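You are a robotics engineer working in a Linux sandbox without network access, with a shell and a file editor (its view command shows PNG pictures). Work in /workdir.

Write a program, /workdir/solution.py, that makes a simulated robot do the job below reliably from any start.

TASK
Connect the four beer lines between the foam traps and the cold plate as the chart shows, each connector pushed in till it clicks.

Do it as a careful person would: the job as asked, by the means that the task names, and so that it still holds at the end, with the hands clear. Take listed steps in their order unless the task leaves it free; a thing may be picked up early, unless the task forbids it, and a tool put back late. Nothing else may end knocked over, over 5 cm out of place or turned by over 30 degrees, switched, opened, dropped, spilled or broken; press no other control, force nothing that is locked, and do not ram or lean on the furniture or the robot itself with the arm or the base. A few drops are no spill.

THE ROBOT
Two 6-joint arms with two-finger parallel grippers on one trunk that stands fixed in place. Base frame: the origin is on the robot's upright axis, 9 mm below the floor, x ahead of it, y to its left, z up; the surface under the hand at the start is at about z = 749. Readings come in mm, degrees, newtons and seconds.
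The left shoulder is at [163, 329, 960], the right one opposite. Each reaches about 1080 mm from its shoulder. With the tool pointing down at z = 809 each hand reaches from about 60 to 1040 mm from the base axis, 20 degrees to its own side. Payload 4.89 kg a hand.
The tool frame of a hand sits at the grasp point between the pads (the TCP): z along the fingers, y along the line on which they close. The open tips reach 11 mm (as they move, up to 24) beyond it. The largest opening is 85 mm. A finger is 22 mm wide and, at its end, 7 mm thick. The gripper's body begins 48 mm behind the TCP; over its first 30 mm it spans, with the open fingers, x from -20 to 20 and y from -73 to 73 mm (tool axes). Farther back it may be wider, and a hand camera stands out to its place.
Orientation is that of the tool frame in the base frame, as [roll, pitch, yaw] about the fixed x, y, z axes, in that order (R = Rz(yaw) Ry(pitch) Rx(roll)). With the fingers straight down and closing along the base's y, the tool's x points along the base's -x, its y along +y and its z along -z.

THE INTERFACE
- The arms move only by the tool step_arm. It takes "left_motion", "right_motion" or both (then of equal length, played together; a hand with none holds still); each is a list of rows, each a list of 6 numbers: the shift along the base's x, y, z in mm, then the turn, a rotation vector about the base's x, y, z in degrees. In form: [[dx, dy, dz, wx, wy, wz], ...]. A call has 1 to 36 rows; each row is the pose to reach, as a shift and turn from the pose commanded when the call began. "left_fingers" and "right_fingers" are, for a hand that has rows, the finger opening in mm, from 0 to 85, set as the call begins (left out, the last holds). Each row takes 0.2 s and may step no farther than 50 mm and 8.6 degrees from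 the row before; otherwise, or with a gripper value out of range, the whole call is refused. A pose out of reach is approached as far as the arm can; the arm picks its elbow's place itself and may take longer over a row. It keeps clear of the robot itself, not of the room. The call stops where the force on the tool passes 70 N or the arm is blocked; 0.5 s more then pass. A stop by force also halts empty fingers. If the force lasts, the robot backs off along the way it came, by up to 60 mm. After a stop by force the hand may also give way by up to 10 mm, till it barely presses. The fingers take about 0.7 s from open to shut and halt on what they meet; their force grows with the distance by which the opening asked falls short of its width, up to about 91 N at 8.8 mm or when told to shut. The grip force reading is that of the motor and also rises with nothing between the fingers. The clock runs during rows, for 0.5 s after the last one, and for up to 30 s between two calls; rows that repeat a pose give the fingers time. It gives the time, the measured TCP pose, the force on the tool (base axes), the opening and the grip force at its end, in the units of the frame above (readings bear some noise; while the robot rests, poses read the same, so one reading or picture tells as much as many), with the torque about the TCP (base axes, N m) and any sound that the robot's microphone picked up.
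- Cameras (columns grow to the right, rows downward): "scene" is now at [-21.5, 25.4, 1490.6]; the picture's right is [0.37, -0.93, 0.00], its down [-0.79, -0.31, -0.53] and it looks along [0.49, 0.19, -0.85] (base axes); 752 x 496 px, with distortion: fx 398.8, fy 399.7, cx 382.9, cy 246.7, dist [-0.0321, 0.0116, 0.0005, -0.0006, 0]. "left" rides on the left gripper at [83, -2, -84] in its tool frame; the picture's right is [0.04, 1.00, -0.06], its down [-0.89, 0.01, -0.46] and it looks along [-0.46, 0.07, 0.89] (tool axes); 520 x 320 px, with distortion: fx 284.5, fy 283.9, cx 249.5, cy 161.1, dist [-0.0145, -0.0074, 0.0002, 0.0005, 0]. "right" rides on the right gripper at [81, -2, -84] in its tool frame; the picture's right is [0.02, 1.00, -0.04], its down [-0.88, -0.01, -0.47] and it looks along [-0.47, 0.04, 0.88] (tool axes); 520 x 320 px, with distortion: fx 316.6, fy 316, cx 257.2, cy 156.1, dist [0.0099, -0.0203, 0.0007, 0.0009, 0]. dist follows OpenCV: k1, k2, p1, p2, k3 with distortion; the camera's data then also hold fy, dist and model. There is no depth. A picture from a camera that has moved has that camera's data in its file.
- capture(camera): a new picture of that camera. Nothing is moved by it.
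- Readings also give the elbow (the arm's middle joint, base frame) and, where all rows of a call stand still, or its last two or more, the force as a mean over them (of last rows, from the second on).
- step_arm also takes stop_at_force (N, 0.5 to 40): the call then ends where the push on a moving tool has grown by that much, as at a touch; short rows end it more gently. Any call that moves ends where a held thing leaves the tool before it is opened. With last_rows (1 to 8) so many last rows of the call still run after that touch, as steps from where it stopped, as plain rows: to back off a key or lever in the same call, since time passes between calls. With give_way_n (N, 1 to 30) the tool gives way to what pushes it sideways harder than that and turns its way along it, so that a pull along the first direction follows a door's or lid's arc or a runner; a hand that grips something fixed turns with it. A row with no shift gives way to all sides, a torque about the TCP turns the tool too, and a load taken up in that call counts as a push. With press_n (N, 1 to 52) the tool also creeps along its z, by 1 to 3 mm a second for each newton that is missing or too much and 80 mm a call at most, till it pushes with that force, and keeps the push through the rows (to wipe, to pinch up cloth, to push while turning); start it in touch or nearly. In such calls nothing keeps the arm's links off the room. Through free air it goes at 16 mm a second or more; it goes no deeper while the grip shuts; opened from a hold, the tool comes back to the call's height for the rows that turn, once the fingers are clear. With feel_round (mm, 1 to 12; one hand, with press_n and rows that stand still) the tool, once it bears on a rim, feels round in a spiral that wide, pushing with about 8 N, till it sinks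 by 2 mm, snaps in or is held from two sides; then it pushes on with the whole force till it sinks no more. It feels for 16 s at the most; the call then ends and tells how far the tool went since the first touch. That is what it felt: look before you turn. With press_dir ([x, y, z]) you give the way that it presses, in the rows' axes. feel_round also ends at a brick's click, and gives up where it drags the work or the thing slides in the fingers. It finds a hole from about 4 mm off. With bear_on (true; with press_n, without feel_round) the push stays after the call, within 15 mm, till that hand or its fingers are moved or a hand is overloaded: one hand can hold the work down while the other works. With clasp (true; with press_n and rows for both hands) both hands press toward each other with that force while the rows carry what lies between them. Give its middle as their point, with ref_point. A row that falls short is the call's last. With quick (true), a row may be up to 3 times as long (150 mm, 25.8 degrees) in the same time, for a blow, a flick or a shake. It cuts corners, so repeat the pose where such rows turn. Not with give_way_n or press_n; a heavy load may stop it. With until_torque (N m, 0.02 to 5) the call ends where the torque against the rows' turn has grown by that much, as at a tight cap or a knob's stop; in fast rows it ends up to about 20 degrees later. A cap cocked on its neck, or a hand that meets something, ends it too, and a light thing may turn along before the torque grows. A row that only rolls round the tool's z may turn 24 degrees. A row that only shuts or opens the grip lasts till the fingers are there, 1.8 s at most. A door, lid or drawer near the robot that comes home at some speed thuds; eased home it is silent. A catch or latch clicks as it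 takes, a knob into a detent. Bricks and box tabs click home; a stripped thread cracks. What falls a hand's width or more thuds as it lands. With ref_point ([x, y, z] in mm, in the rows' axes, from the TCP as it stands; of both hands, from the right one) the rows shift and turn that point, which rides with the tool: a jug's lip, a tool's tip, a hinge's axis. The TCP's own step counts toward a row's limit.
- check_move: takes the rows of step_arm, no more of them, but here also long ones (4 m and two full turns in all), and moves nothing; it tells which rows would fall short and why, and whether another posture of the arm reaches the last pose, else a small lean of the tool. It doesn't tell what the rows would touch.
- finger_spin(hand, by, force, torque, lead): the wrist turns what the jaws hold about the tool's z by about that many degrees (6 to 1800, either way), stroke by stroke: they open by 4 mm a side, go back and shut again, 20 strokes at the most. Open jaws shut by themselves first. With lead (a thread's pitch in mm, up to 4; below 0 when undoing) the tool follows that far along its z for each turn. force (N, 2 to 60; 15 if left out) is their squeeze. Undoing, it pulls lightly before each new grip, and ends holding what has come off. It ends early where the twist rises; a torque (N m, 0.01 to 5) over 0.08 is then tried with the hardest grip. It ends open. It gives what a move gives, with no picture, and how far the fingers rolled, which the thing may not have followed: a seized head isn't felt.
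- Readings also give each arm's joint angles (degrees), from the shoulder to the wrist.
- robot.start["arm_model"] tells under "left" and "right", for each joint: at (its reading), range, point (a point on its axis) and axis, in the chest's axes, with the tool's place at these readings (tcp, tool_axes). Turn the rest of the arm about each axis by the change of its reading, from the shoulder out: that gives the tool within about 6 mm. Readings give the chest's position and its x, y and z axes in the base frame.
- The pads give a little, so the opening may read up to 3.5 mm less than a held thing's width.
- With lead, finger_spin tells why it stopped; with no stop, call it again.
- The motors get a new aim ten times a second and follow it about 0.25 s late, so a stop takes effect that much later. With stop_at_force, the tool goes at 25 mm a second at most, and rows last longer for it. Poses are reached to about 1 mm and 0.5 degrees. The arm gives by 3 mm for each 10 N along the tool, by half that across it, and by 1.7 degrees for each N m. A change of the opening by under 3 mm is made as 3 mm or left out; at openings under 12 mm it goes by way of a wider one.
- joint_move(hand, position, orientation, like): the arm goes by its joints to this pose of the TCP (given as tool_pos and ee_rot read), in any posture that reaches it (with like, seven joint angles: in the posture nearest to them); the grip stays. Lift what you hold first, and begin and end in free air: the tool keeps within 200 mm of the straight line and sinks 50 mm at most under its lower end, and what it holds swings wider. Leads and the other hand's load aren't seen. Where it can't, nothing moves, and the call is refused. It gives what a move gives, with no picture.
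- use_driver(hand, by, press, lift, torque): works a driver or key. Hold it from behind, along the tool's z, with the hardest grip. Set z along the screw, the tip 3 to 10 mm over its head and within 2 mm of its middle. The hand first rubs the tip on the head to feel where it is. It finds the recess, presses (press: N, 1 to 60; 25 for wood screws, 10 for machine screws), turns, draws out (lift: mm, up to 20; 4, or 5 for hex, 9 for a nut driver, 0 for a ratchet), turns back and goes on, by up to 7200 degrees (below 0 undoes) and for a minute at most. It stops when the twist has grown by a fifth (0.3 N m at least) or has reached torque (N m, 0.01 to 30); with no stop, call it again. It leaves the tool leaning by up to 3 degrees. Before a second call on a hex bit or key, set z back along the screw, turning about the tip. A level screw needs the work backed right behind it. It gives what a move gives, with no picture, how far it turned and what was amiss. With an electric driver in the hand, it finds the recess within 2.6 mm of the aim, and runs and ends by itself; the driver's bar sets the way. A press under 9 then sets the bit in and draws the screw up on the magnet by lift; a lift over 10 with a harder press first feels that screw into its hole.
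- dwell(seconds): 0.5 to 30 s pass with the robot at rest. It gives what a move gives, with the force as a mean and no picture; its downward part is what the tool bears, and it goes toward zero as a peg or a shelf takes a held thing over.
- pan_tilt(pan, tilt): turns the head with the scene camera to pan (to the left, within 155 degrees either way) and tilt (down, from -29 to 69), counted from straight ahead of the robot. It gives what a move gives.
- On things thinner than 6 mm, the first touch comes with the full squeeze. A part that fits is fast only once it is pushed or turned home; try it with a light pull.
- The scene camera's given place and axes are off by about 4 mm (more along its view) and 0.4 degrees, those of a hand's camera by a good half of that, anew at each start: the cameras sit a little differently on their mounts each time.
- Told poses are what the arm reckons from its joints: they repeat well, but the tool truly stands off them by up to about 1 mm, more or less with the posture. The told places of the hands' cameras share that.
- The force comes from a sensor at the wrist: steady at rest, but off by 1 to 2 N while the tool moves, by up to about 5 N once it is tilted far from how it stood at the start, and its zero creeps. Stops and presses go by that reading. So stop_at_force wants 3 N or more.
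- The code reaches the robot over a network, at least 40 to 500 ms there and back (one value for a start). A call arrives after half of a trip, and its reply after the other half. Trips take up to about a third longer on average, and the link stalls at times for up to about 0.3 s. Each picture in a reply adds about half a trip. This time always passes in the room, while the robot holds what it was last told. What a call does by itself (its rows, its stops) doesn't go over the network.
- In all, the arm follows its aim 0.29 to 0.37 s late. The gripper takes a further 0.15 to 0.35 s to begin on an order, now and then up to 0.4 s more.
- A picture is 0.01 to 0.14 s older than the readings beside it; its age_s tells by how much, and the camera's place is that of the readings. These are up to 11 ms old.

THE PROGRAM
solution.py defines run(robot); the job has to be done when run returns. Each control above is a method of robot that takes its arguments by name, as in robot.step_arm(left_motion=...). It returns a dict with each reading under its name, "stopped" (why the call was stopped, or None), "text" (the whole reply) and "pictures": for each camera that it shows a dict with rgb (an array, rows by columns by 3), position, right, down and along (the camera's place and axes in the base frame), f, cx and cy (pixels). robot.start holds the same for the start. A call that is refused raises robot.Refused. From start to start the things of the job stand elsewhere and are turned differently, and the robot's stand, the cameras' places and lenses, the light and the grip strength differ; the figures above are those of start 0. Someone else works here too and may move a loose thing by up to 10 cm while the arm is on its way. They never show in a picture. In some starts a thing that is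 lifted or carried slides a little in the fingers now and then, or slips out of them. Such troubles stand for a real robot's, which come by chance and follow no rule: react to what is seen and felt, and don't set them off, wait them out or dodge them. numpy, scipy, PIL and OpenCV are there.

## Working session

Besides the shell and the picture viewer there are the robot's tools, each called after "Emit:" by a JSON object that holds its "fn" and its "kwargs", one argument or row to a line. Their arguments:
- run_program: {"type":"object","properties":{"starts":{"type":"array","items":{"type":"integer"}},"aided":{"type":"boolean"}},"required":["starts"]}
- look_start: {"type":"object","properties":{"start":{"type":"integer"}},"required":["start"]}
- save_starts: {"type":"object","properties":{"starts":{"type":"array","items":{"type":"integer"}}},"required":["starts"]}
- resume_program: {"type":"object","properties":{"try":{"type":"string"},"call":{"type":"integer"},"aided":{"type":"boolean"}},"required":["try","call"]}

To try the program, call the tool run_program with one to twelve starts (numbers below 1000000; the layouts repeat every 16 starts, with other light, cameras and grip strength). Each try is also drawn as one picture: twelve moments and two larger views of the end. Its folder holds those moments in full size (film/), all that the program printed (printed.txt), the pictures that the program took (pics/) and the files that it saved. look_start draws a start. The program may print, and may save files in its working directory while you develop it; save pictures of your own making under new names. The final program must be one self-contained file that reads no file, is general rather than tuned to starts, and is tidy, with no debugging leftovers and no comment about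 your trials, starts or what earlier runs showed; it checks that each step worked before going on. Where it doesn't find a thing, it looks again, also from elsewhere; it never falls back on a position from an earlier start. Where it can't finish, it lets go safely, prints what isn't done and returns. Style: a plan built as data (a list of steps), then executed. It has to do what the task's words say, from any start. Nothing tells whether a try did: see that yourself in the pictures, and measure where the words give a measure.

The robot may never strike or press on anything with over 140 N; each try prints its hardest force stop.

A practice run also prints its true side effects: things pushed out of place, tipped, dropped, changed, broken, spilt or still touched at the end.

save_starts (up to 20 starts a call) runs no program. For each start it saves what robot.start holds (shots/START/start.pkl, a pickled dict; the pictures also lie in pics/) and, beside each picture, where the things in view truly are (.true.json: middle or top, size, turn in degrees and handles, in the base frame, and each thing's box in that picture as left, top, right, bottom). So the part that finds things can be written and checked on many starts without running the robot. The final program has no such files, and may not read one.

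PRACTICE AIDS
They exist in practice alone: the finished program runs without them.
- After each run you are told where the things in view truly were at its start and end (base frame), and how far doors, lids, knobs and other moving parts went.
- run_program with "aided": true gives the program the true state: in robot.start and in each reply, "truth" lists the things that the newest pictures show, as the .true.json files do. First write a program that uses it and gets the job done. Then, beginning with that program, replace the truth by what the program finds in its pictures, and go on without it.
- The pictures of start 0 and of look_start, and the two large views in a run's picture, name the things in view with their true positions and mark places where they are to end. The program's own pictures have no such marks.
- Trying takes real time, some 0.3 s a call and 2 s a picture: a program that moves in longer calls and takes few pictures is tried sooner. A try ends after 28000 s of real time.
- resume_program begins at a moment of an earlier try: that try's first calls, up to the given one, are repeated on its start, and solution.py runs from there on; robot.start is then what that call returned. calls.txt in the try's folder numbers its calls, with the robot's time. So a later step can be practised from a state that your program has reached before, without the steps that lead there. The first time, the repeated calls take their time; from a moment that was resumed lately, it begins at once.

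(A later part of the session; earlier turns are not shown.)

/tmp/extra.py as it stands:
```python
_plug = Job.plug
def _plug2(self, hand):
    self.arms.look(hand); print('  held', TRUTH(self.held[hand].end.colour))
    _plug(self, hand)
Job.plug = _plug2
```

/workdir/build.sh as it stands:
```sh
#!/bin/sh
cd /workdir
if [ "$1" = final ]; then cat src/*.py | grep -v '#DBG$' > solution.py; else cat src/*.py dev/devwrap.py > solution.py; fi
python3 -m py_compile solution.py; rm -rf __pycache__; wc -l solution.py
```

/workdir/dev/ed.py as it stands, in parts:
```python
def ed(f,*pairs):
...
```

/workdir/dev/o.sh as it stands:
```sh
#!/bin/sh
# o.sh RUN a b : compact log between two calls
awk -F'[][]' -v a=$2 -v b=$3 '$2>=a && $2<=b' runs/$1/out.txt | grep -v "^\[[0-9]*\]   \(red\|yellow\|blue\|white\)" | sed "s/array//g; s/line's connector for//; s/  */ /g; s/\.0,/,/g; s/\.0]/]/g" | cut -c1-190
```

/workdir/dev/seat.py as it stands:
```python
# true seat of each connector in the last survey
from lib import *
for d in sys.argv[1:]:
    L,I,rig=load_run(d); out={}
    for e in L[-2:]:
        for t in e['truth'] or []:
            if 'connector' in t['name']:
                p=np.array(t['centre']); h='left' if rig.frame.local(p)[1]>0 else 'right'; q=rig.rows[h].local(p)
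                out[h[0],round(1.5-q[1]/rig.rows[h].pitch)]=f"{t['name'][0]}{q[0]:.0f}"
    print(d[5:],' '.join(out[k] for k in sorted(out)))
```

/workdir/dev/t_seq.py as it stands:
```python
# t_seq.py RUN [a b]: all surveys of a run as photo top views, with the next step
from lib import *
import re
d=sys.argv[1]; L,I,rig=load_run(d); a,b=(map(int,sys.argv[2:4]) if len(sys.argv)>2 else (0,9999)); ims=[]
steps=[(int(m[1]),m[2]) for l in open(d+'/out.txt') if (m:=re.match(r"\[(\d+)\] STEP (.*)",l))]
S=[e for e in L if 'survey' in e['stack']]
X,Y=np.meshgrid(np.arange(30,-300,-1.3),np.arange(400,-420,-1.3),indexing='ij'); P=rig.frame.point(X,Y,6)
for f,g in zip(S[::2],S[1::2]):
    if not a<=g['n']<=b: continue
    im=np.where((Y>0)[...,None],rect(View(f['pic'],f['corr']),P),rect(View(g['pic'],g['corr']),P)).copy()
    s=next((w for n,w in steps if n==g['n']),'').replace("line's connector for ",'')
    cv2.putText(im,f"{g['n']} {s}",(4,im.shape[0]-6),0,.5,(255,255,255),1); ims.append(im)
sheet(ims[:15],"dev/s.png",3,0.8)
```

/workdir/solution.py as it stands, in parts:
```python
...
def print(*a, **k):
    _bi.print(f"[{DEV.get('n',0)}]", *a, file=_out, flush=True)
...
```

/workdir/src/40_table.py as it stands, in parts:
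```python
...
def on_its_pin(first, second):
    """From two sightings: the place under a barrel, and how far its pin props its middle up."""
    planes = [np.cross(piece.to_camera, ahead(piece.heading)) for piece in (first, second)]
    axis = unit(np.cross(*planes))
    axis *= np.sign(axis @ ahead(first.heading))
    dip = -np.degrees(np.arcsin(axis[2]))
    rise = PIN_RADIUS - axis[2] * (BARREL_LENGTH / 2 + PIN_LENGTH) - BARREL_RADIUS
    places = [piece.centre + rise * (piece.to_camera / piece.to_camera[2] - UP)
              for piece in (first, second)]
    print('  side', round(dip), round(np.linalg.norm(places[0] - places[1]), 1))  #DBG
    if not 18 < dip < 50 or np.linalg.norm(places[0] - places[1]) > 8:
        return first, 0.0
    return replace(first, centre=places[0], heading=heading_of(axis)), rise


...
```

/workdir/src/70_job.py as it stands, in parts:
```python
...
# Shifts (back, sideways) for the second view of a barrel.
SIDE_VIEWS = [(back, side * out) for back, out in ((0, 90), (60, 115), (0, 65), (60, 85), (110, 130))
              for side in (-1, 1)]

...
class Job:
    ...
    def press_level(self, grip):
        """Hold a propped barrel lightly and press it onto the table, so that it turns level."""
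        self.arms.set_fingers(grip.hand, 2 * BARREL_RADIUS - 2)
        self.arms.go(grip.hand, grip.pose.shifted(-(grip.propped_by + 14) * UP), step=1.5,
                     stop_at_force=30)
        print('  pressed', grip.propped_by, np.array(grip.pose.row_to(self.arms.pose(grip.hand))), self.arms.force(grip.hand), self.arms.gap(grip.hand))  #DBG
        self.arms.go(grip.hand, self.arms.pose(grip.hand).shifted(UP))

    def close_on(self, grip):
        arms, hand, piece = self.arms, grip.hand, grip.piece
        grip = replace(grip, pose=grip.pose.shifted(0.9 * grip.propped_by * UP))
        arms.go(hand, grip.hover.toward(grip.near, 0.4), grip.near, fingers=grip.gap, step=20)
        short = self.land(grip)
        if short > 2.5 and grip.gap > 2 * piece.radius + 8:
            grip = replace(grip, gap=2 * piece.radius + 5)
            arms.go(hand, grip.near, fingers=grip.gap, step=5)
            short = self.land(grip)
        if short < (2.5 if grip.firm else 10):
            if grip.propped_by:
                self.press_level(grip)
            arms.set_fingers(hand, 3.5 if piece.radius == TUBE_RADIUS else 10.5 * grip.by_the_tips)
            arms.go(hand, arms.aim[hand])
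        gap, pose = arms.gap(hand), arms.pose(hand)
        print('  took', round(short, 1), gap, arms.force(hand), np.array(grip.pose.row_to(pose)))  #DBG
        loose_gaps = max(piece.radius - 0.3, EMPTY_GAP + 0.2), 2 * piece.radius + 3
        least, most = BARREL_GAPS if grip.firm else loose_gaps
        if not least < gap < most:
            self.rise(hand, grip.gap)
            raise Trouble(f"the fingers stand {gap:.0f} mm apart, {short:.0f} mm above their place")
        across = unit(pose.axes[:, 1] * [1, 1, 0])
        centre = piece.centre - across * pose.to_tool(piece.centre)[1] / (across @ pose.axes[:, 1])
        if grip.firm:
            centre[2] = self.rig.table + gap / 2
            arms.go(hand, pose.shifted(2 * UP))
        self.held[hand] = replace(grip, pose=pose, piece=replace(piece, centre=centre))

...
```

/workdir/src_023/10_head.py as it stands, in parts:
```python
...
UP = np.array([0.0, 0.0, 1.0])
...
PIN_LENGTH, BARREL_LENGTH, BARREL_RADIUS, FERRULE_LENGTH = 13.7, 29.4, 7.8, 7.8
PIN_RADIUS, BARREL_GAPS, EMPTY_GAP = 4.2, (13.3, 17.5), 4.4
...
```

```bash
cd /workdir && d=$(ls runs | tail -1); dev/o.sh $d 0 2000 | grep -E "STEP (lay|push home|open)|Trying|steer|pressed|held| side|All four|Stopped" | sed 's/array//g' | cut -c1-140 | head -40; python3 dev/seat.py runs/$d
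```

```text
[8] side 33 4.4
[14] pressed 11.827851161959025 [ 0.2 -0.1 -11.8 0.2 -0.1 0.3] [ 1.1 -1.5 1. ] 15.1
[24] side 3 1.7
[35] STEP push home the red ALE
[36] held [([397, 388, 817], 81), ([396, 79, 817], 82)]
[67] steer -6 5.7 [-6. 0.9 -4. ]
[88] STEP push home the red socket 2
[89] held [([430, 389, 770], 90), ([396, 79, 817], 82)]
[108] steer 6 7.7 [1.8 3.5 0.7]
[143] STEP lay the yellow PALE in the clear
[161] side 0 3.7
[174] side -1 3.3
[185] STEP push home the yellow PALE
[186] held [([392, 339, 814], 88), ([397, 128, 815], 90)]
[222] STEP push home the yellow socket 1
[223] held [([431, 340, 771], 89), ([397, 128, 815], 90)]
[272] STEP lay the white CIDER in the clear
[290] side 0 3.3
[303] side 0 2.6
[314] STEP push home the white CIDER
[315] held [([396, 241, 816], 92), ([397, 30, 815], 90)]
[369] STEP push home the white socket 3
[370] held [([433, 242, 770], 91), ([397, 30, 815], 91)]
[404] All four lines are connected as the chart shows.
036_start104 r-12 y-12 b-12 w-12 y-12 r-12 w-12 b-12
```

```bash
cd /workdir && PYTHONPATH=dev:$PYTHONPATH python3 - <<'E'
from ed import ed
ed('src/70_job.py',("0.9 * grip.propped_by","grip.propped_by"),("""-(grip.propped_by + 14) * UP), step=1.5,
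                     stop_at_force=30)""","""-(grip.propped_by + 8) * UP), step=1.5,
                     stop_at_force=24)"""),
("""SIDE_VIEWS = [(back, side * out) for back, out in ((0, 90), (60, 115), (0, 65), (60, 85), (110, 130))
              for side in (-1, 1)]""","""SIDE_VIEWS = ((0, -90), (0, 90), (60, -115), (60, 115), (0, -65), (0, 65), (60, -85), (60, 85))"""))
E
python3 dev/mkresume.py runs/023_start104 104 runs/021_start72 blue,yellow /tmp/extra.py
```

```text
2009 solution.py
```

Emit:
{"fn": "resume_program", "kwargs": {
  "try": "023_start104",
  "call": 470,
  "aided": true
}}

```text
start 104: the program ran to its end; ended at 1853 s after 730 calls; force stops 0; side effects: none; picture: runs/037_start104/film.png
truly, at the start (base frame, mm): red beer line middle [424.0, 174.0, 736.0]; red connector middle [413.0, 419.0, 739.0], turned 0.0 degrees; red connector middle [422.0, -51.0, 742.0], turned 9.0 degrees; yellow beer line middle [321.0, 258.0, 735.0]; yellow connector middle [317.0, 499.0, 739.0], turned 166.0 degrees; yellow connector middle [395.0, 28.0, 739.0], turned 17.0 degrees; blue beer line middle [368.0, 180.0, 737.0]; blue connector middle [345.0, 416.0, 739.0], turned 18.0 degrees; blue connector middle [303.0, -53.0, 739.0], turned 150.0 degrees; white beer line middle [249.0, 174.0, 735.0]; white connector middle [255.0, 419.0, 739.0], turned -178.0 degrees; white connector middle [236.0, -71.0, 739.0], turned -7.0 degrees; line chart middle [686.0, 169.0, 873.0], turned -90.0 degrees; tweed purse middle [588.0, -217.0, 743.0]; whisky box middle [399.0, -200.0, 749.0], turned -90.0 degrees; shortbread box middle [479.0, -250.0, 750.0], turned -91.0 degrees
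truly, at the end (base frame, mm): red beer line middle [339.0, 223.0, 756.0]; red connector middle [430.0, 389.0, 770.0], turned -87.0 degrees; red connector middle [436.0, 81.0, 771.0], turned -90.0 degrees; yellow beer line middle [314.0, 220.0, 749.0]; yellow connector middle [431.0, 340.0, 770.0], turned 110.0 degrees; yellow connector middle [435.0, 129.0, 770.0], turned -88.0 degrees; blue beer line middle [332.0, 128.0, 752.0]; blue connector middle [432.0, 291.0, 770.0], turned -96.0 degrees; blue connector middle [438.0, -17.0, 770.0], turned -90.0 degrees; white beer line middle [322.0, 165.0, 765.0]; white connector middle [432.0, 243.0, 770.0], turned 92.0 degrees; white connector middle [437.0, 32.0, 770.0], turned 84.0 degrees; whisky box middle [329.0, -201.0, 749.0], turned -87.0 degrees; whisky box middle [399.0, -200.0, 749.0], turned -90.0 degrees; whisky box middle [259.0, -203.0, 749.0], turned -89.0 degrees; shortbread box middle [479.0, -250.0, 750.0], turned -91.0 degrees
```

```bash
cd /workdir && d=$(ls runs | tail -1); dev/o.sh $d 0 2000 | grep -E "STEP (lay|push home|open)|Trying|steer|pressed|held| side|All four|Stopped" | sed 's/array//g' | cut -c1-140 | head -30; python3 dev/seat.py runs/$d; ./build.sh; rm -rf src_037; cp -r src src_037
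```

```text
[8] side 30 0.2
[8] Trying again: could not take the red ALE: there is no room for the fingers
[19] side 30 0.6
[19] Trying again: could not take the red ALE: there is no room for the fingers
[33] STEP lay the red ALE in the clear
[54] STEP lay the white CIDER in the clear
[72] side 0 3.6
[86] side -1 3.2
[97] STEP push home the white CIDER
[98] held [([396, 241, 815], 90), ([397, 31, 816], 90)]
[129] STEP push home the white socket 3
[130] held [([433, 242, 770], 91), ([397, 31, 816], 90)]
[177] Trying again: could not take the red ALE: the fingers stand 7 mm apart, 1 mm above their place
[195] Trying again: could not take the red ALE: the fingers stand 7 mm apart, 0 mm above their place
[203] Trying again: could not take the red ALE: there is no room for the fingers
[220] Trying again: could not take the red ALE: it is not there
[236] Trying again: could not take the red ALE: it is not there
[252] Trying again: could not take the red ALE: the fingers stand 7 mm apart, -0 mm above their place
[269] Trying again: could not take the red ALE: it is not there
[278] Trying again: could not take the red ALE: there is no room for the fingers
[293] Trying again: could not take the red ALE: it is not there
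[303] Trying again: could not take the red ALE: there is no room for the fingers
[318] Trying again: could not take the red ALE: it is not there
[335] Trying again: could not take the red ALE: the fingers stand 7 mm apart, -0 mm above their place
[343] Trying again: could not take the red ALE: there is no room for the fingers
[359] STEP lay the red ALE in the clear
[360] Trying again: could not lay the red ALE in the clear: the line does not come along
[379] side 10 1.6
[394] side 2 2.3
[407] STEP push home the red ALE
037_start104 r-12 y-12 b-12 w-13 y-12 r-12 w-12 b-12
2009 solution.py
```

```bash
cd /workdir && PYTHONPATH=dev:$PYTHONPATH python3 dev/t_seq.py runs/037_start104 20 182; dev/o.sh 037_start104 0 260 | grep -E "close|took|\] lay|not seen" | sed 's/array//g' | cut -c1-150 | sed -n '1,5p;13,26p'; dev/o.sh 037_start104 400 800 | grep -E "STEP (lay|push home|open)|Trying|steer|pressed|held| side|All four" | sed 's/array//g' | cut -c1-130
```

```text
[5] close (([369.7, 376. , 738.8]), ([0.3, 6.3, 0. ]), -3, 1.33) (16, 22.6, 7.0) [([368, 372, 747], 59), ([306, -50, 740], 85)]
[16] close (([369.5, 376. , 738.8]), ([0.4, 6.2, 0. ]), -2, 1.32) (16, 22.6, 7.6) [([368, 372, 747], 59), ([306, -50, 740], 85)]
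[27] close (([367.9, 374.2, 738.8]), ([-1.3, 4.3, 0. ]), -8, 1.47) (11, 29.6, 0.9) [([368, 372, 747], 59), ([306, -50, 740], 85)]
[33] took -0.7 15.1 [ 0.4 0.7 -0.5] [ 0.7 -0.3 -0.6 0.2 -0. 0.2]
[35] lay [-95. 223.1 26.2] [-22.6 25.6 0. 0. 0. 7.5]
[167] close (([316.5, 314.6, 738.8]), ([-4.1, 10.7, 0. ]), -1, 1.32) (11, 22.4, 2.3) [([318, 310, 754], 94), ([323, -41, 741], 83)]
[174] took 0.5 7.1 [1. 0.1 0.2] [ 0.2 0.4 0.5 -0.1 -0.1 -0.4]
[185] close (([316.5, 314.7, 738.8]), ([-4.2, 10.7, 0. ]), -2, 1.35) (11, 22.4, 5.3) [([318, 309, 753], 94), ([322, -41, 741], 83)]
[192] took 0.0 7.1 [1.1 1. 0. ] [ 0.2 -0.2 -0.1 0.4 -0.1 -0. ]
[213] not seen 0
[217] not seen 25
[220] not seen 90
[229] not seen 0
[233] not seen 25
[236] not seen 90
[243] close (([316.5, 314.4, 738.8]), ([-4.3, 10.5, 0. ]), -1, 1.34) (11, 22.4, 8.3) [([318, 309, 753], 94), ([322, -41, 741], 83)]
[249] took -0.3 7.1 [ 1. 0.3 -0.5] [ 0.5 0.2 -0.3 -0. -0.2 0. ]
[407] STEP push home the red ALE
[408] held [([390, 388, 819], 73), ([397, 79, 817], 83)]
[438] steer 6 4.5 [-2.4 -0.7 1.6]
[442] steer -6 4.3 [ -3. 2.4 -13.4]
[446] steer -12 3.3 [-6. 1.5 -4.7]
[450] Trying again: could not push home the red ALE: could not ease the pin in: the pin sticks 3 mm deep
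[483] STEP lay the red ALE in the clear
[501] side 12 1.2
[514] side 2 2.0
[526] STEP push home the red ALE
[527] held [([391, 388, 818], 75), ([398, 80, 818], 85)]
[556] steer 6 5.2 [-6.5 -0.5 3.5]
[560] steer -6 5.1 [ -4.1 1.7 -11.1]
[564] steer -12 4.6 [-8.2 1.6 -3.2]
[568] Trying again: could not push home the red ALE: could not ease the pin in: the pin sticks 5 mm deep
[600] STEP lay the red ALE in the clear
[618] side 10 1.2
[631] side -3 3.2
[643] STEP push home the red ALE
[644] held [([391, 389, 817], 79), ([397, 78, 817], 84)]
[672] steer 6 5.6 [-0.6 -1.1 1.2]
[691] STEP push home the red socket 2
[692] held [([430, 389, 771], 89), ([397, 78, 817], 84)]
[730] All four lines are connected as the chart shows.
```

View /workdir/dev/s.png

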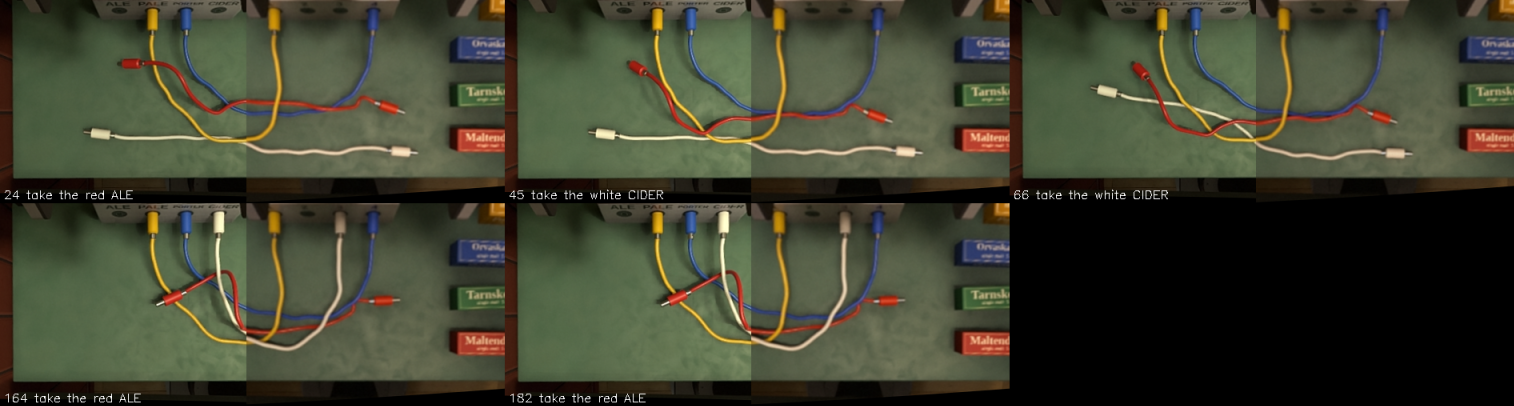

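```bash
cd /workdir && PYTHONPATH=dev:$PYTHONPATH python3 - <<'E'
from ed import ed
ed('src/70_job.py',("max(piece.radius - 0.3, EMPTY_GAP + 0.2)","max(piece.radius - 1.2, EMPTY_GAP + 0.2)"))
ed('src/40_table.py',("""    rise = PIN_RADIUS - axis[2] * (BARREL_LENGTH / 2 + PIN_LENGTH) - BARREL_RADIUS
""","""    rise = -axis[2] * BARREL_LENGTH / 2 + max(PIN_RADIUS - BARREL_RADIUS - axis[2] * PIN_LENGTH, 0)
"""),("18 < dip < 50","9.5 < dip < 50"))
E
./build.sh
```

```text
2009 solution.py
```

Emit:
{"fn": "run_program", "kwargs": {
  "starts": [40,104,24,72,88,93,63,41],
  "aided": true
}}

```text
start 40: the program ran to its end; ended at 971 s after 574 calls; force stops 0; side effects: none; picture: runs/038_start40/film.png
truly, at the start (base frame, mm): red beer line middle [424.0, 174.0, 736.0]; red connector middle [413.0, 418.0, 739.0], turned 1.0 degrees; red connector middle [424.0, -52.0, 742.0], turned 9.0 degrees; yellow beer line middle [323.0, 260.0, 735.0]; yellow connector middle [291.0, 502.0, 739.0], turned -179.0 degrees; yellow connector middle [400.0, 30.0, 739.0], turned 20.0 degrees; blue beer line middle [369.0, 178.0, 737.0]; blue connector middle [345.0, 415.0, 739.0], turned 18.0 degrees; blue connector middle [318.0, -60.0, 739.0], turned 157.0 degrees; white beer line middle [249.0, 175.0, 735.0]; white connector middle [257.0, 420.0, 739.0], turned 179.0 degrees; white connector middle [235.0, -71.0, 739.0], turned -17.0 degrees; line chart middle [686.0, 168.0, 873.0], turned -90.0 degrees; whisky box middle [399.0, -200.0, 749.0], turned -90.0 degrees; shortbread box middle [479.0, -250.0, 750.0], turned -91.0 degrees; whisky box middle [329.0, -201.0, 749.0], turned -87.0 degrees
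truly, at the end (base frame, mm): red beer line middle [343.0, 216.0, 749.0]; red connector middle [430.0, 389.0, 770.0], turned -88.0 degrees; red connector middle [436.0, 81.0, 770.0], turned -87.0 degrees; yellow beer line middle [311.0, 221.0, 757.0]; yellow connector middle [431.0, 340.0, 770.0], turned 92.0 degrees; yellow connector middle [435.0, 129.0, 770.0], turned 89.0 degrees; blue beer line middle [332.0, 127.0, 751.0]; blue connector middle [432.0, 291.0, 770.0], turned -95.0 degrees; blue connector middle [438.0, -18.0, 771.0], turned -90.0 degrees; white beer line middle [314.0, 125.0, 752.0]; white connector middle [433.0, 242.0, 770.0], turned 92.0 degrees; white connector middle [437.0, 31.0, 770.0], turned 90.0 degrees; whisky box middle [329.0, -201.0, 749.0], turned -87.0 degrees; whisky box middle [399.0, -200.0, 749.0], turned -90.0 degrees; whisky box middle [259.0, -203.0, 749.0], turned -89.0 degrees; shortbread box middle [479.0, -250.0, 750.0], turned -91.0 degrees

start 104: the program ran to its end; ended at 910 s after 614 calls; force stops 1, the hardest at 70 N; side effects: none; picture: runs/038_start104/film.png
truly, at the start (base frame, mm): red beer line middle [424.0, 174.0, 736.0]; red connector middle [413.0, 419.0, 739.0], turned 0.0 degrees; red connector middle [422.0, -51.0, 742.0], turned 9.0 degrees; yellow beer line middle [321.0, 258.0, 735.0]; yellow connector middle [317.0, 499.0, 739.0], turned 166.0 degrees; yellow connector middle [395.0, 28.0, 739.0], turned 17.0 degrees; blue beer line middle [368.0, 180.0, 737.0]; blue connector middle [345.0, 416.0, 739.0], turned 18.0 degrees; blue connector middle [303.0, -53.0, 739.0], turned 150.0 degrees; white beer line middle [249.0, 174.0, 735.0]; white connector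 middle [255.0, 419.0, 739.0], turned -178.0 degrees; white connector middle [236.0, -71.0, 739.0], turned -7.0 degrees; line chart middle [686.0, 169.0, 873.0], turned -90.0 degrees; tweed purse middle [588.0, -217.0, 743.0]; whisky box middle [399.0, -200.0, 749.0], turned -90.0 degrees; shortbread box middle [479.0, -250.0, 750.0], turned -91.0 degrees
truly, at the end (base frame, mm): red beer line middle [342.0, 216.0, 748.0]; red connector middle [430.0, 389.0, 770.0], turned -90.0 degrees; red connector middle [436.0, 81.0, 770.0], turned -87.0 degrees; yellow beer line middle [312.0, 221.0, 750.0]; yellow connector middle [431.0, 340.0, 770.0], turned 95.0 degrees; yellow connector middle [435.0, 129.0, 770.0], turned 84.0 degrees; blue beer line middle [332.0, 128.0, 751.0]; blue connector middle [432.0, 291.0, 770.0], turned -92.0 degrees; blue connector middle [438.0, -18.0, 771.0], turned -90.0 degrees; white beer line middle [314.0, 146.0, 756.0]; white connector middle [433.0, 242.0, 770.0], turned -83.0 degrees; white connector middle [437.0, 31.0, 770.0], turned -139.0 degrees; whisky box middle [329.0, -201.0, 749.0], turned -87.0 degrees; whisky box middle [399.0, -200.0, 749.0], turned -90.0 degrees; whisky box middle [259.0, -203.0, 749.0], turned -89.0 degrees; shortbread box middle [479.0, -250.0, 750.0], turned -91.0 degrees

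start 24: the program ran to its end; ended at 885 s after 629 calls; force stops 0; side effects: none; picture: runs/038_start24/film.png
truly, at the start (base frame, mm): red beer line middle [424.0, 174.0, 736.0]; red connector middle [413.0, 418.0, 739.0], turned 0.0 degrees; red connector middle [424.0, -52.0, 742.0], turned 7.0 degrees; yellow beer line middle [323.0, 260.0, 735.0]; yellow connector middle [299.0, 503.0, 739.0], turned 177.0 degrees; yellow connector middle [398.0, 30.0, 739.0], turned 18.0 degrees; blue beer line middle [369.0, 179.0, 737.0]; blue connector middle [345.0, 415.0, 739.0], turned 18.0 degrees; blue connector middle [309.0, -56.0, 739.0], turned 153.0 degrees; white beer line middle [249.0, 174.0, 735.0]; white connector middle [235.0, -71.0, 739.0], turned -12.0 degrees; line chart middle [686.0, 169.0, 873.0], turned -90.0 degrees; tweed purse middle [588.0, -217.0, 743.0]; whisky box middle [399.0, -200.0, 749.0], turned -90.0 degrees; shortbread box middle [479.0, -250.0, 750.0], turned -91.0 degrees; whisky box middle [329.0, -201.0, 749.0], turned -87.0 degrees
truly, at the end (base frame, mm): red beer line middle [340.0, 219.0, 750.0]; red connector middle [430.0, 389.0, 770.0], turned -88.0 degrees; red connector middle [436.0, 81.0, 770.0], turned 90.0 degrees; yellow beer line middle [313.0, 220.0, 750.0]; yellow connector middle [431.0, 340.0, 770.0], turned 96.0 degrees; yellow connector middle [435.0, 129.0, 770.0], turned 72.0 degrees; blue beer line middle [333.0, 128.0, 751.0]; blue connector middle [432.0, 291.0, 770.0], turned -93.0 degrees; blue connector middle [438.0, -18.0, 770.0], turned -88.0 degrees; white beer line middle [314.0, 124.0, 755.0]; white connector middle [433.0, 242.0, 770.0], turned 93.0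 degrees; white connector middle [437.0, 31.0, 770.0], turned 82.0 degrees; whisky box middle [329.0, -201.0, 749.0], turned -87.0 degrees; whisky box middle [399.0, -200.0, 749.0], turned -90.0 degrees; whisky box middle [259.0, -203.0, 749.0], turned -89.0 degrees; shortbread box middle [479.0, -250.0, 750.0], turned -91.0 degrees
truly, parts that move: brown carton left top flap turns from 90 (shut) to 0 (open) degrees: 0 at the start, 0 to 0 on the way, 0 at the end

start 72: the program ran to its end; ended at 754 s after 542 calls; force stops 0; side effects: none; picture: runs/038_start72/film.png
truly, at the start (base frame, mm): red beer line middle [424.0, 174.0, 736.0]; red connector middle [413.0, 418.0, 739.0], turned -175.0 degrees; red connector middle [426.0, -52.0, 742.0], turned 8.0 degrees; yellow beer line middle [325.0, 261.0, 735.0]; yellow connector middle [309.0, 504.0, 739.0], turned 173.0 degrees; yellow connector middle [395.0, 29.0, 739.0], turned 17.0 degrees; blue beer line middle [368.0, 179.0, 737.0]; blue connector middle [344.0, 415.0, 739.0], turned 18.0 degrees; blue connector middle [307.0, -55.0, 739.0], turned 152.0 degrees; white beer line middle [249.0, 175.0, 735.0]; white connector middle [236.0, -70.0, 739.0], turned -7.0 degrees; line chart middle [686.0, 168.0, 873.0], turned -90.0 degrees; whisky box middle [399.0, -200.0, 749.0], turned -90.0 degrees; shortbread box middle [479.0, -250.0, 750.0], turned -91.0 degrees; whisky box middle [329.0, -201.0, 749.0], turned -87.0 degrees; tweed purse middle [588.0, -217.0, 743.0]
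truly, at the end (base frame, mm): red beer line middle [343.0, 216.0, 748.0]; red connector middle [430.0, 389.0, 770.0], turned -89.0 degrees; red connector middle [436.0, 80.0, 770.0], turned -87.0 degrees; yellow beer line middle [312.0, 221.0, 753.0]; yellow connector middle [431.0, 340.0, 770.0], turned 96.0 degrees; yellow connector middle [435.0, 129.0, 770.0], turned 79.0 degrees; blue beer line middle [332.0, 128.0, 751.0]; blue connector middle [432.0, 291.0, 770.0], turned -93.0 degrees; blue connector middle [438.0, -18.0, 770.0], turned -89.0 degrees; white beer line middle [314.0, 124.0, 751.0]; white connector middle [433.0, 242.0, 770.0], turned 93.0 degrees; white connector middle [437.0, 31.0, 770.0], turned 91.0 degrees; whisky box middle [329.0, -201.0, 749.0], turned -87.0 degrees; whisky box middle [399.0, -200.0, 749.0], turned -90.0 degrees; whisky box middle [259.0, -203.0, 749.0], turned -89.0 degrees; shortbread box middle [479.0, -250.0, 750.0], turned -91.0 degrees
truly, parts that move: brown carton left top flap turns from 90 (shut) to 0 (open) degrees: 0 at the start, 0 to 0 on the way, 0 at the end

start 88: the program ran to its end; ended at 900 s after 622 calls; force stops 0; side effects: none; picture: runs/038_start88/film.png
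truly, at the start (base frame, mm): red beer line middle [424.0, 174.0, 736.0]; red connector middle [412.0, 418.0, 739.0], turned -178.0 degrees; red connector middle [427.0, -53.0, 742.0], turned 8.0 degrees; yellow beer line middle [322.0, 258.0, 735.0]; yellow connector middle [318.0, 499.0, 739.0], turned 165.0 degrees; yellow connector middle [393.0, 28.0, 739.0], turned 14.0 degrees; blue beer line middle [369.0, 180.0, 737.0]; blue connector middle [344.0, 416.0, 739.0], turned 19.0 degrees; blue connector middle [303.0, -52.0, 739.0], turned 150.0 degrees; white beer line middle [250.0, 175.0, 735.0]; white connector middle [255.0, 419.0, 739.0], turned -176.0 degrees; white connector middle [236.0, -69.0, 739.0], turned -5.0 degrees; line chart middle [686.0, 169.0, 873.0], turned -90.0 degrees; tweed purse middle [588.0, -217.0, 743.0]; shortbread box middle [479.0, -250.0, 750.0], turned -91.0 degrees; whisky box middle [399.0, -200.0, 749.0], turned -90.0 degrees
truly, at the end (base frame, mm): red beer line middle [342.0, 215.0, 748.0]; red connector middle [430.0, 389.0, 770.0], turned -89.0 degrees; red connector middle [436.0, 81.0, 770.0], turned -87.0 degrees; yellow beer line middle [313.0, 220.0, 750.0]; yellow connector middle [431.0, 340.0, 770.0], turned 94.0 degrees; yellow connector middle [435.0, 129.0, 770.0], turned -62.0 degrees; blue beer line middle [332.0, 129.0, 751.0]; blue connector middle [432.0, 291.0, 770.0], turned -92.0 degrees; blue connector middle [438.0, -17.0, 770.0], turned -86.0 degrees; white beer line middle [314.0, 124.0, 753.0]; white connector middle [433.0, 242.0, 770.0], turned 129.0 degrees; white connector middle [437.0, 31.0, 770.0], turned -76.0 degrees; whisky box middle [329.0, -201.0, 749.0], turned -87.0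 degrees; whisky box middle [399.0, -200.0, 749.0], turned -90.0 degrees; whisky box middle [259.0, -203.0, 749.0], turned -89.0 degrees; shortbread box middle [479.0, -250.0, 750.0], turned -91.0 degrees
truly, parts that move: brown carton left top flap turns from 90 (shut) to 0 (open) degrees: 0 at the start, 0 to 0 on the way, 0 at the end

start 93: the program ran to its end; ended at 1421 s after 791 calls; force stops 0; side effects: none; picture: runs/038_start93/film.png
truly, at the start (base frame, mm): red beer line middle [772.0, 125.0, 740.0]; red connector middle [865.0, 351.0, 739.0], turned 134.0 degrees; red connector middle [685.0, -104.0, 739.0], turned 148.0 degrees; yellow beer line middle [659.0, 103.0, 735.0]; yellow connector middle [745.0, 331.0, 739.0], turned 161.0 degrees; yellow connector middle [552.0, -118.0, 739.0], turned -31.0 degrees; blue beer line middle [790.0, 46.0, 735.0]; blue connector middle [918.0, 249.0, 739.0], turned 157.0 degrees; blue connector middle [640.0, -147.0, 739.0], turned -35.0 degrees; white beer line middle [721.0, 33.0, 736.0]; white connector middle [849.0, 243.0, 739.0], turned 140.0 degrees; white connector middle [604.0, -184.0, 739.0], turned -28.0 degrees; whisky box middle [537.0, -259.0, 749.0], turned -119.0 degrees; whisky box middle [597.0, -295.0, 749.0], turned -122.0 degrees; whisky box middle [477.0, -223.0, 749.0], turned -121.0 degrees; shortbread box middle [665.0, -336.0, 748.0], turned -119.0 degrees
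truly, at the end (base frame, mm): red beer line middle [762.0, 100.0, 759.0]; red connector middle [936.0, 189.0, 770.0], turned 62.0 degrees; red connector middle [776.0, -77.0, 772.0], turned 69.0 degrees; yellow beer line middle [753.0, 76.0, 751.0]; yellow connector middle [911.0, 146.0, 770.0], turned 174.0 degrees; yellow connector middle [802.0, -34.0, 771.0], turned 18.0 degrees; blue beer line middle [739.0, 18.0, 755.0]; blue connector middle [884.0, 103.0, 771.0], turned -119.0 degrees; blue connector middle [725.0, -161.0, 771.0], turned -125.0 degrees; white beer line middle [721.0, 40.0, 757.0]; white connector middle [859.0, 61.0, 770.0], turned -157.0 degrees; white connector middle [751.0, -119.0, 771.0], turned -115.0 degrees; whisky box middle [537.0, -259.0, 749.0], turned -119.0 degrees; whisky box middle [597.0, -295.0, 749.0], turned -122.0 degrees; whisky box middle [477.0, -223.0, 749.0], turned -121.0 degrees; shortbread box middle [665.0, -336.0, 748.0], turned -119.0 degrees

start 63: the program ran to its end; ended at 794 s after 542 calls; force stops 0; side effects: none; picture: runs/038_start63/film.png
truly, at the start (base frame, mm): red beer line middle [360.0, 209.0, 745.0]; red connector middle [428.0, 444.0, 749.0], turned 156.0 degrees; red connector middle [336.0, -34.0, 749.0], turned -178.0 degrees; yellow beer line middle [318.0, 225.0, 745.0]; yellow connector middle [325.0, 470.0, 749.0], turned -173.0 degrees; yellow connector middle [319.0, -19.0, 749.0], turned -3.0 degrees; blue beer line middle [487.0, 176.0, 747.0]; blue connector middle [491.0, 420.0, 749.0], turned 0.0 degrees; blue connector middle [493.0, -68.0, 749.0], turned -177.0 degrees; white beer line middle [466.0, 281.0, 750.0]; white connector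 middle [444.0, 527.0, 749.0], turned 6.0 degrees; white connector middle [501.0, 38.0, 749.0], turned -172.0 degrees; line chart middle [782.0, 172.0, 868.0], turned -73.0 degrees; tweed purse middle [668.0, -141.0, 753.0]; shortbread box middle [563.0, -200.0, 758.0], turned -88.0 degrees; whisky box middle [495.0, -221.0, 758.0], turned -87.0 degrees
truly, at the end (base frame, mm): red beer line middle [422.0, 227.0, 763.0]; red connector middle [525.0, 386.0, 779.0], turned -90.0 degrees; red connector middle [527.0, 79.0, 779.0], turned -90.0 degrees; yellow beer line middle [405.0, 223.0, 762.0]; yellow connector middle [525.0, 339.0, 779.0], turned 95.0 degrees; yellow connector middle [527.0, 126.0, 779.0], turned 84.0 degrees; blue beer line middle [424.0, 130.0, 760.0]; blue connector middle [525.0, 291.0, 779.0], turned -90.0 degrees; blue connector middle [528.0, -16.0, 779.0], turned -89.0 degrees; white beer line middle [406.0, 135.0, 766.0]; white connector middle [525.0, 244.0, 779.0], turned -90.0 degrees; white connector middle [527.0, 32.0, 779.0], turned -90.0 degrees; whisky box middle [357.0, -174.0, 758.0], turned -93.0 degrees; whisky box middle [418.0, -213.0, 758.0], turned -90.0 degrees; whisky box middle [495.0, -221.0, 758.0], turned -87.0 degrees; shortbread box middle [563.0, -200.0, 758.0], turned -88.0 degrees

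start 41: the program ran to its end; ended at 744 s after 475 calls; force stops 0; side effects: none; picture: runs/038_start41/film.png
truly, at the start (base frame, mm): red beer line middle [761.0, 45.0, 753.0]; red connector middle [797.0, 285.0, 755.0], turned -5.0 degrees; red connector middle [747.0, -195.0, 755.0], turned -175.0 degrees; yellow beer line middle [721.0, 79.0, 751.0]; yellow connector middle [725.0, 317.0, 755.0], turned 6.0 degrees; yellow connector middle [642.0, -149.0, 755.0], turned 149.0 degrees; blue beer line middle [833.0, 29.0, 751.0]; blue connector middle [910.0, 260.0, 755.0], turned 161.0 degrees; blue connector middle [800.0, -206.0, 755.0], turned 3.0 degrees; white beer line middle [793.0, 77.0, 751.0]; white connector middle [862.0, 308.0, 755.0], turned -178.0 degrees; white connector middle [690.0, -144.0, 755.0], turned -29.0 degrees; whisky box middle [706.0, -309.0, 765.0], turned -97.0 degrees; whisky box middle [631.0, -348.0, 765.0], turned -103.0 degrees; whisky box middle [777.0, -336.0, 765.0], turned -98.0 degrees; shortbread box middle [862.0, -314.0, 765.0], turned -92.0 degrees
truly, at the end (base frame, mm): red beer line middle [782.0, 104.0, 768.0]; red connector middle [907.0, 254.0, 785.0], turned -99.0 degrees; red connector middle [862.0, -50.0, 785.0], turned -96.0 degrees; yellow beer line middle [764.0, 108.0, 769.0]; yellow connector middle [900.0, 207.0, 785.0], turned 128.0 degrees; yellow connector middle [869.0, -3.0, 785.0], turned 4.0 degrees; blue beer line middle [767.0, 25.0, 769.0]; blue connector middle [892.0, 159.0, 785.0], turned -91.0 degrees; blue connector middle [847.0, -144.0, 785.0], turned -102.0 degrees; white beer line middle [771.0, 50.0, 769.0]; white connector middle [885.0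, 114.0, 786.0], turned -82.0 degrees; white connector middle [854.0, -97.0, 785.0], turned 41.0 degrees; whisky box middle [706.0, -309.0, 765.0], turned -97.0 degrees; shortbread box middle [862.0, -314.0, 765.0], turned -92.0 degrees; whisky box middle [777.0, -336.0, 765.0], turned -98.0 degrees; whisky box middle [631.0, -348.0, 765.0], turned -103.0 degrees
```

```bash
cd /workdir && rm -rf src_037; cp -r src src_038; python3 dev/seat.py runs/038*; for d in runs/038*; do echo $d $(grep -c "Trying" $d/out.txt) $(grep -c "STEP lay" $d/out.txt) $(grep -c pressed $d/out.txt) $(tail -1 $d/out.txt | cut -c1-30); done; dev/o.sh 038_start93 0 900 | grep -E "Trying|STEP (lay|push home)|pressed" | cut -c1-130 | head -40
```

```text
038_start104 r-12 y-12 b-12 w-12 y-12 r-12 w-12 b-12
038_start24 r-11 y-11 b-11 w-11 y-12 r-11 w-11 b-11
038_start40 r-12 y-13 b-13 w-13 y-13 r-12 w-12 b-12
038_start41 r-11 y-11 b-12 w-12 y-11 r-11 w-12 b-12
038_start63 r-11 y-12 b-12 w-12 y-11 r-12 w-12 b-12
038_start72 r-11 y-11 b-11 w-11 y-11 r-11 w-11 b-11
038_start88 r-13 y-13 b-13 w-13 y-13 r-13 w-12 b-12
038_start93 r-13 y-12 b-13 w-13 y-12 r-12 w-12 b-13
runs/038_start104 3 4 0 [614] All four lines are conne
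runs/038_start24 0 5 0 [629] All four lines are conne
runs/038_start40 1 4 0 [574] All four lines are conne
runs/038_start41 0 1 0 [475] All four lines are conne
runs/038_start63 1 1 0 [542] All four lines are conne
runs/038_start72 0 4 0 [542] All four lines are conne
runs/038_start88 2 5 0 [622] All four lines are conne
runs/038_start93 6 6 1 [791] All four lines are conne
[67] STEP lay the yellow PALE in the clear
[109] STEP push home the yellow PALE
[138] STEP push home the yellow socket 1
[182] STEP lay the blue socket 4 in the clear
[225] STEP push home the blue PORTER
[261] STEP push home the blue socket 4
[309] STEP lay the white CIDER in the clear
[334] STEP lay the red socket 2 in the clear
[337] Trying again: could not lay the red socket 2 in the clear: the line does not come along
[365] Trying again: could not take the white CIDER: the fingers stand 23 mm apart, 5 mm above their place
[402] STEP push home the white CIDER
[432] STEP push home the white socket 3
[477] STEP lay the red socket 2 in the clear
[519] Trying again: could not carry the red line to its sockets: the line does not come along
[568] pressed 5.759086601572173 [ 0.6 2. -3.8 -0.3 -0.1 -0.3] [-4.8 0.4 22.3] 16.1
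[576] Trying again: could not carry the red line to its sockets: the line does not come along
[614] Trying again: could not take the red socket 2: there is no room for the fingers
[641] Trying again: could not take the red socket 2: there is no room for the fingers
[663] STEP lay the red socket 2 in the clear
[705] STEP push home the red ALE
[736] STEP push home the red socket 2
```

```bash
cd /workdir && ./build.sh final && awk 'length>100 {print FILENAME": "FNR": "length}' solution.py; grep -nE "DBG|TRUTH|truth|pickle|open\(|start [0-9]" solution.py; python3 -m pyflakes solution.py 2>/dev/null; python3 - <<'E'
import ast,re,collections
s=open('/workdir/solution.py').read(); t=ast.parse(s)
names=[n.name for n in ast.walk(t) if isinstance(n,(ast.FunctionDef,ast.ClassDef))]+[x.id for n in t.body if isinstance(n,ast.Assign) for g in n.targets for x in ast.walk(g) if isinstance(x,ast.Name)]
print('unused:',[n for n in names if len(re.findall(r'\b'+n+r'\b',s))<2 and not n.startswith('__')])
print(re.findall(r'\n{4,}',s), [l for l in s.split('\n') if 'print(' in l])
E
sed -n '/^ROUNDS/,/^class Step/p;/^def grip_pose/,/^def landings/p' solution.py | tail -22
```

```text
1939 solution.py
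unused: ['run']
[] ['                print(f"Trying again: {end} has come out")', '                print(f"Trying again: {trouble}")', '        print("All four lines are connected as the chart shows.")', '        print(f"Stopped: {trouble}. Not connected: {left_over}.")']
    return pose_with(axes, [0, 0, depth], piece.point(*offset))


def landings(piece, top, firm):
ROUNDS = 48
PIXEL_ERROR = 0.6
# While the sockets are hidden: shifts of the left and the right hand, and the head's pan and tilt.
RIG_SEARCH = (([0, 0, 150], [0, 0, 150], None), ([0, 0, 0], [0, -220, 0], None),
              ([0, 0, 0], [0, 0, 0], (15, 48)), ([60, -60, 100], [0, 0, 0], (30, 55)),
              ([0, 0, 0], [-60, -100, 80], (-5, 45)))
# Views of a row of sockets (yaw, roll, distance) and of the chart (left, distance, yaw).
ROW_VIEWS = ((0, 0, 300), (40, 0, 300), (-40, 0, 300), (0, 25, 320), (0, -25, 320), (0, 0, 220),
             (25, 15, 280), (-25, 15, 280), (20, 0, 250), (-20, 0, 250), (0, 10, 350))
CHART_VIEWS = ((-70, 430, 0), (-70, 520, 0), (-30, 470, 20), (-110, 380, 10))
# Shifts (inward, left) of the view from above, for when a line does not show.
TABLE_VIEWS = ((0, 0), (-30, -40), (40, -20), (0, -70))
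# Shifts (back, sideways) for the second view of a barrel.
SIDE_VIEWS = ((0, -90), (0, 90), (60, -115), (60, 115), (0, -65), (0, 65), (60, -85), (60, 85))


@dataclass(eq=False)
class Step:
```

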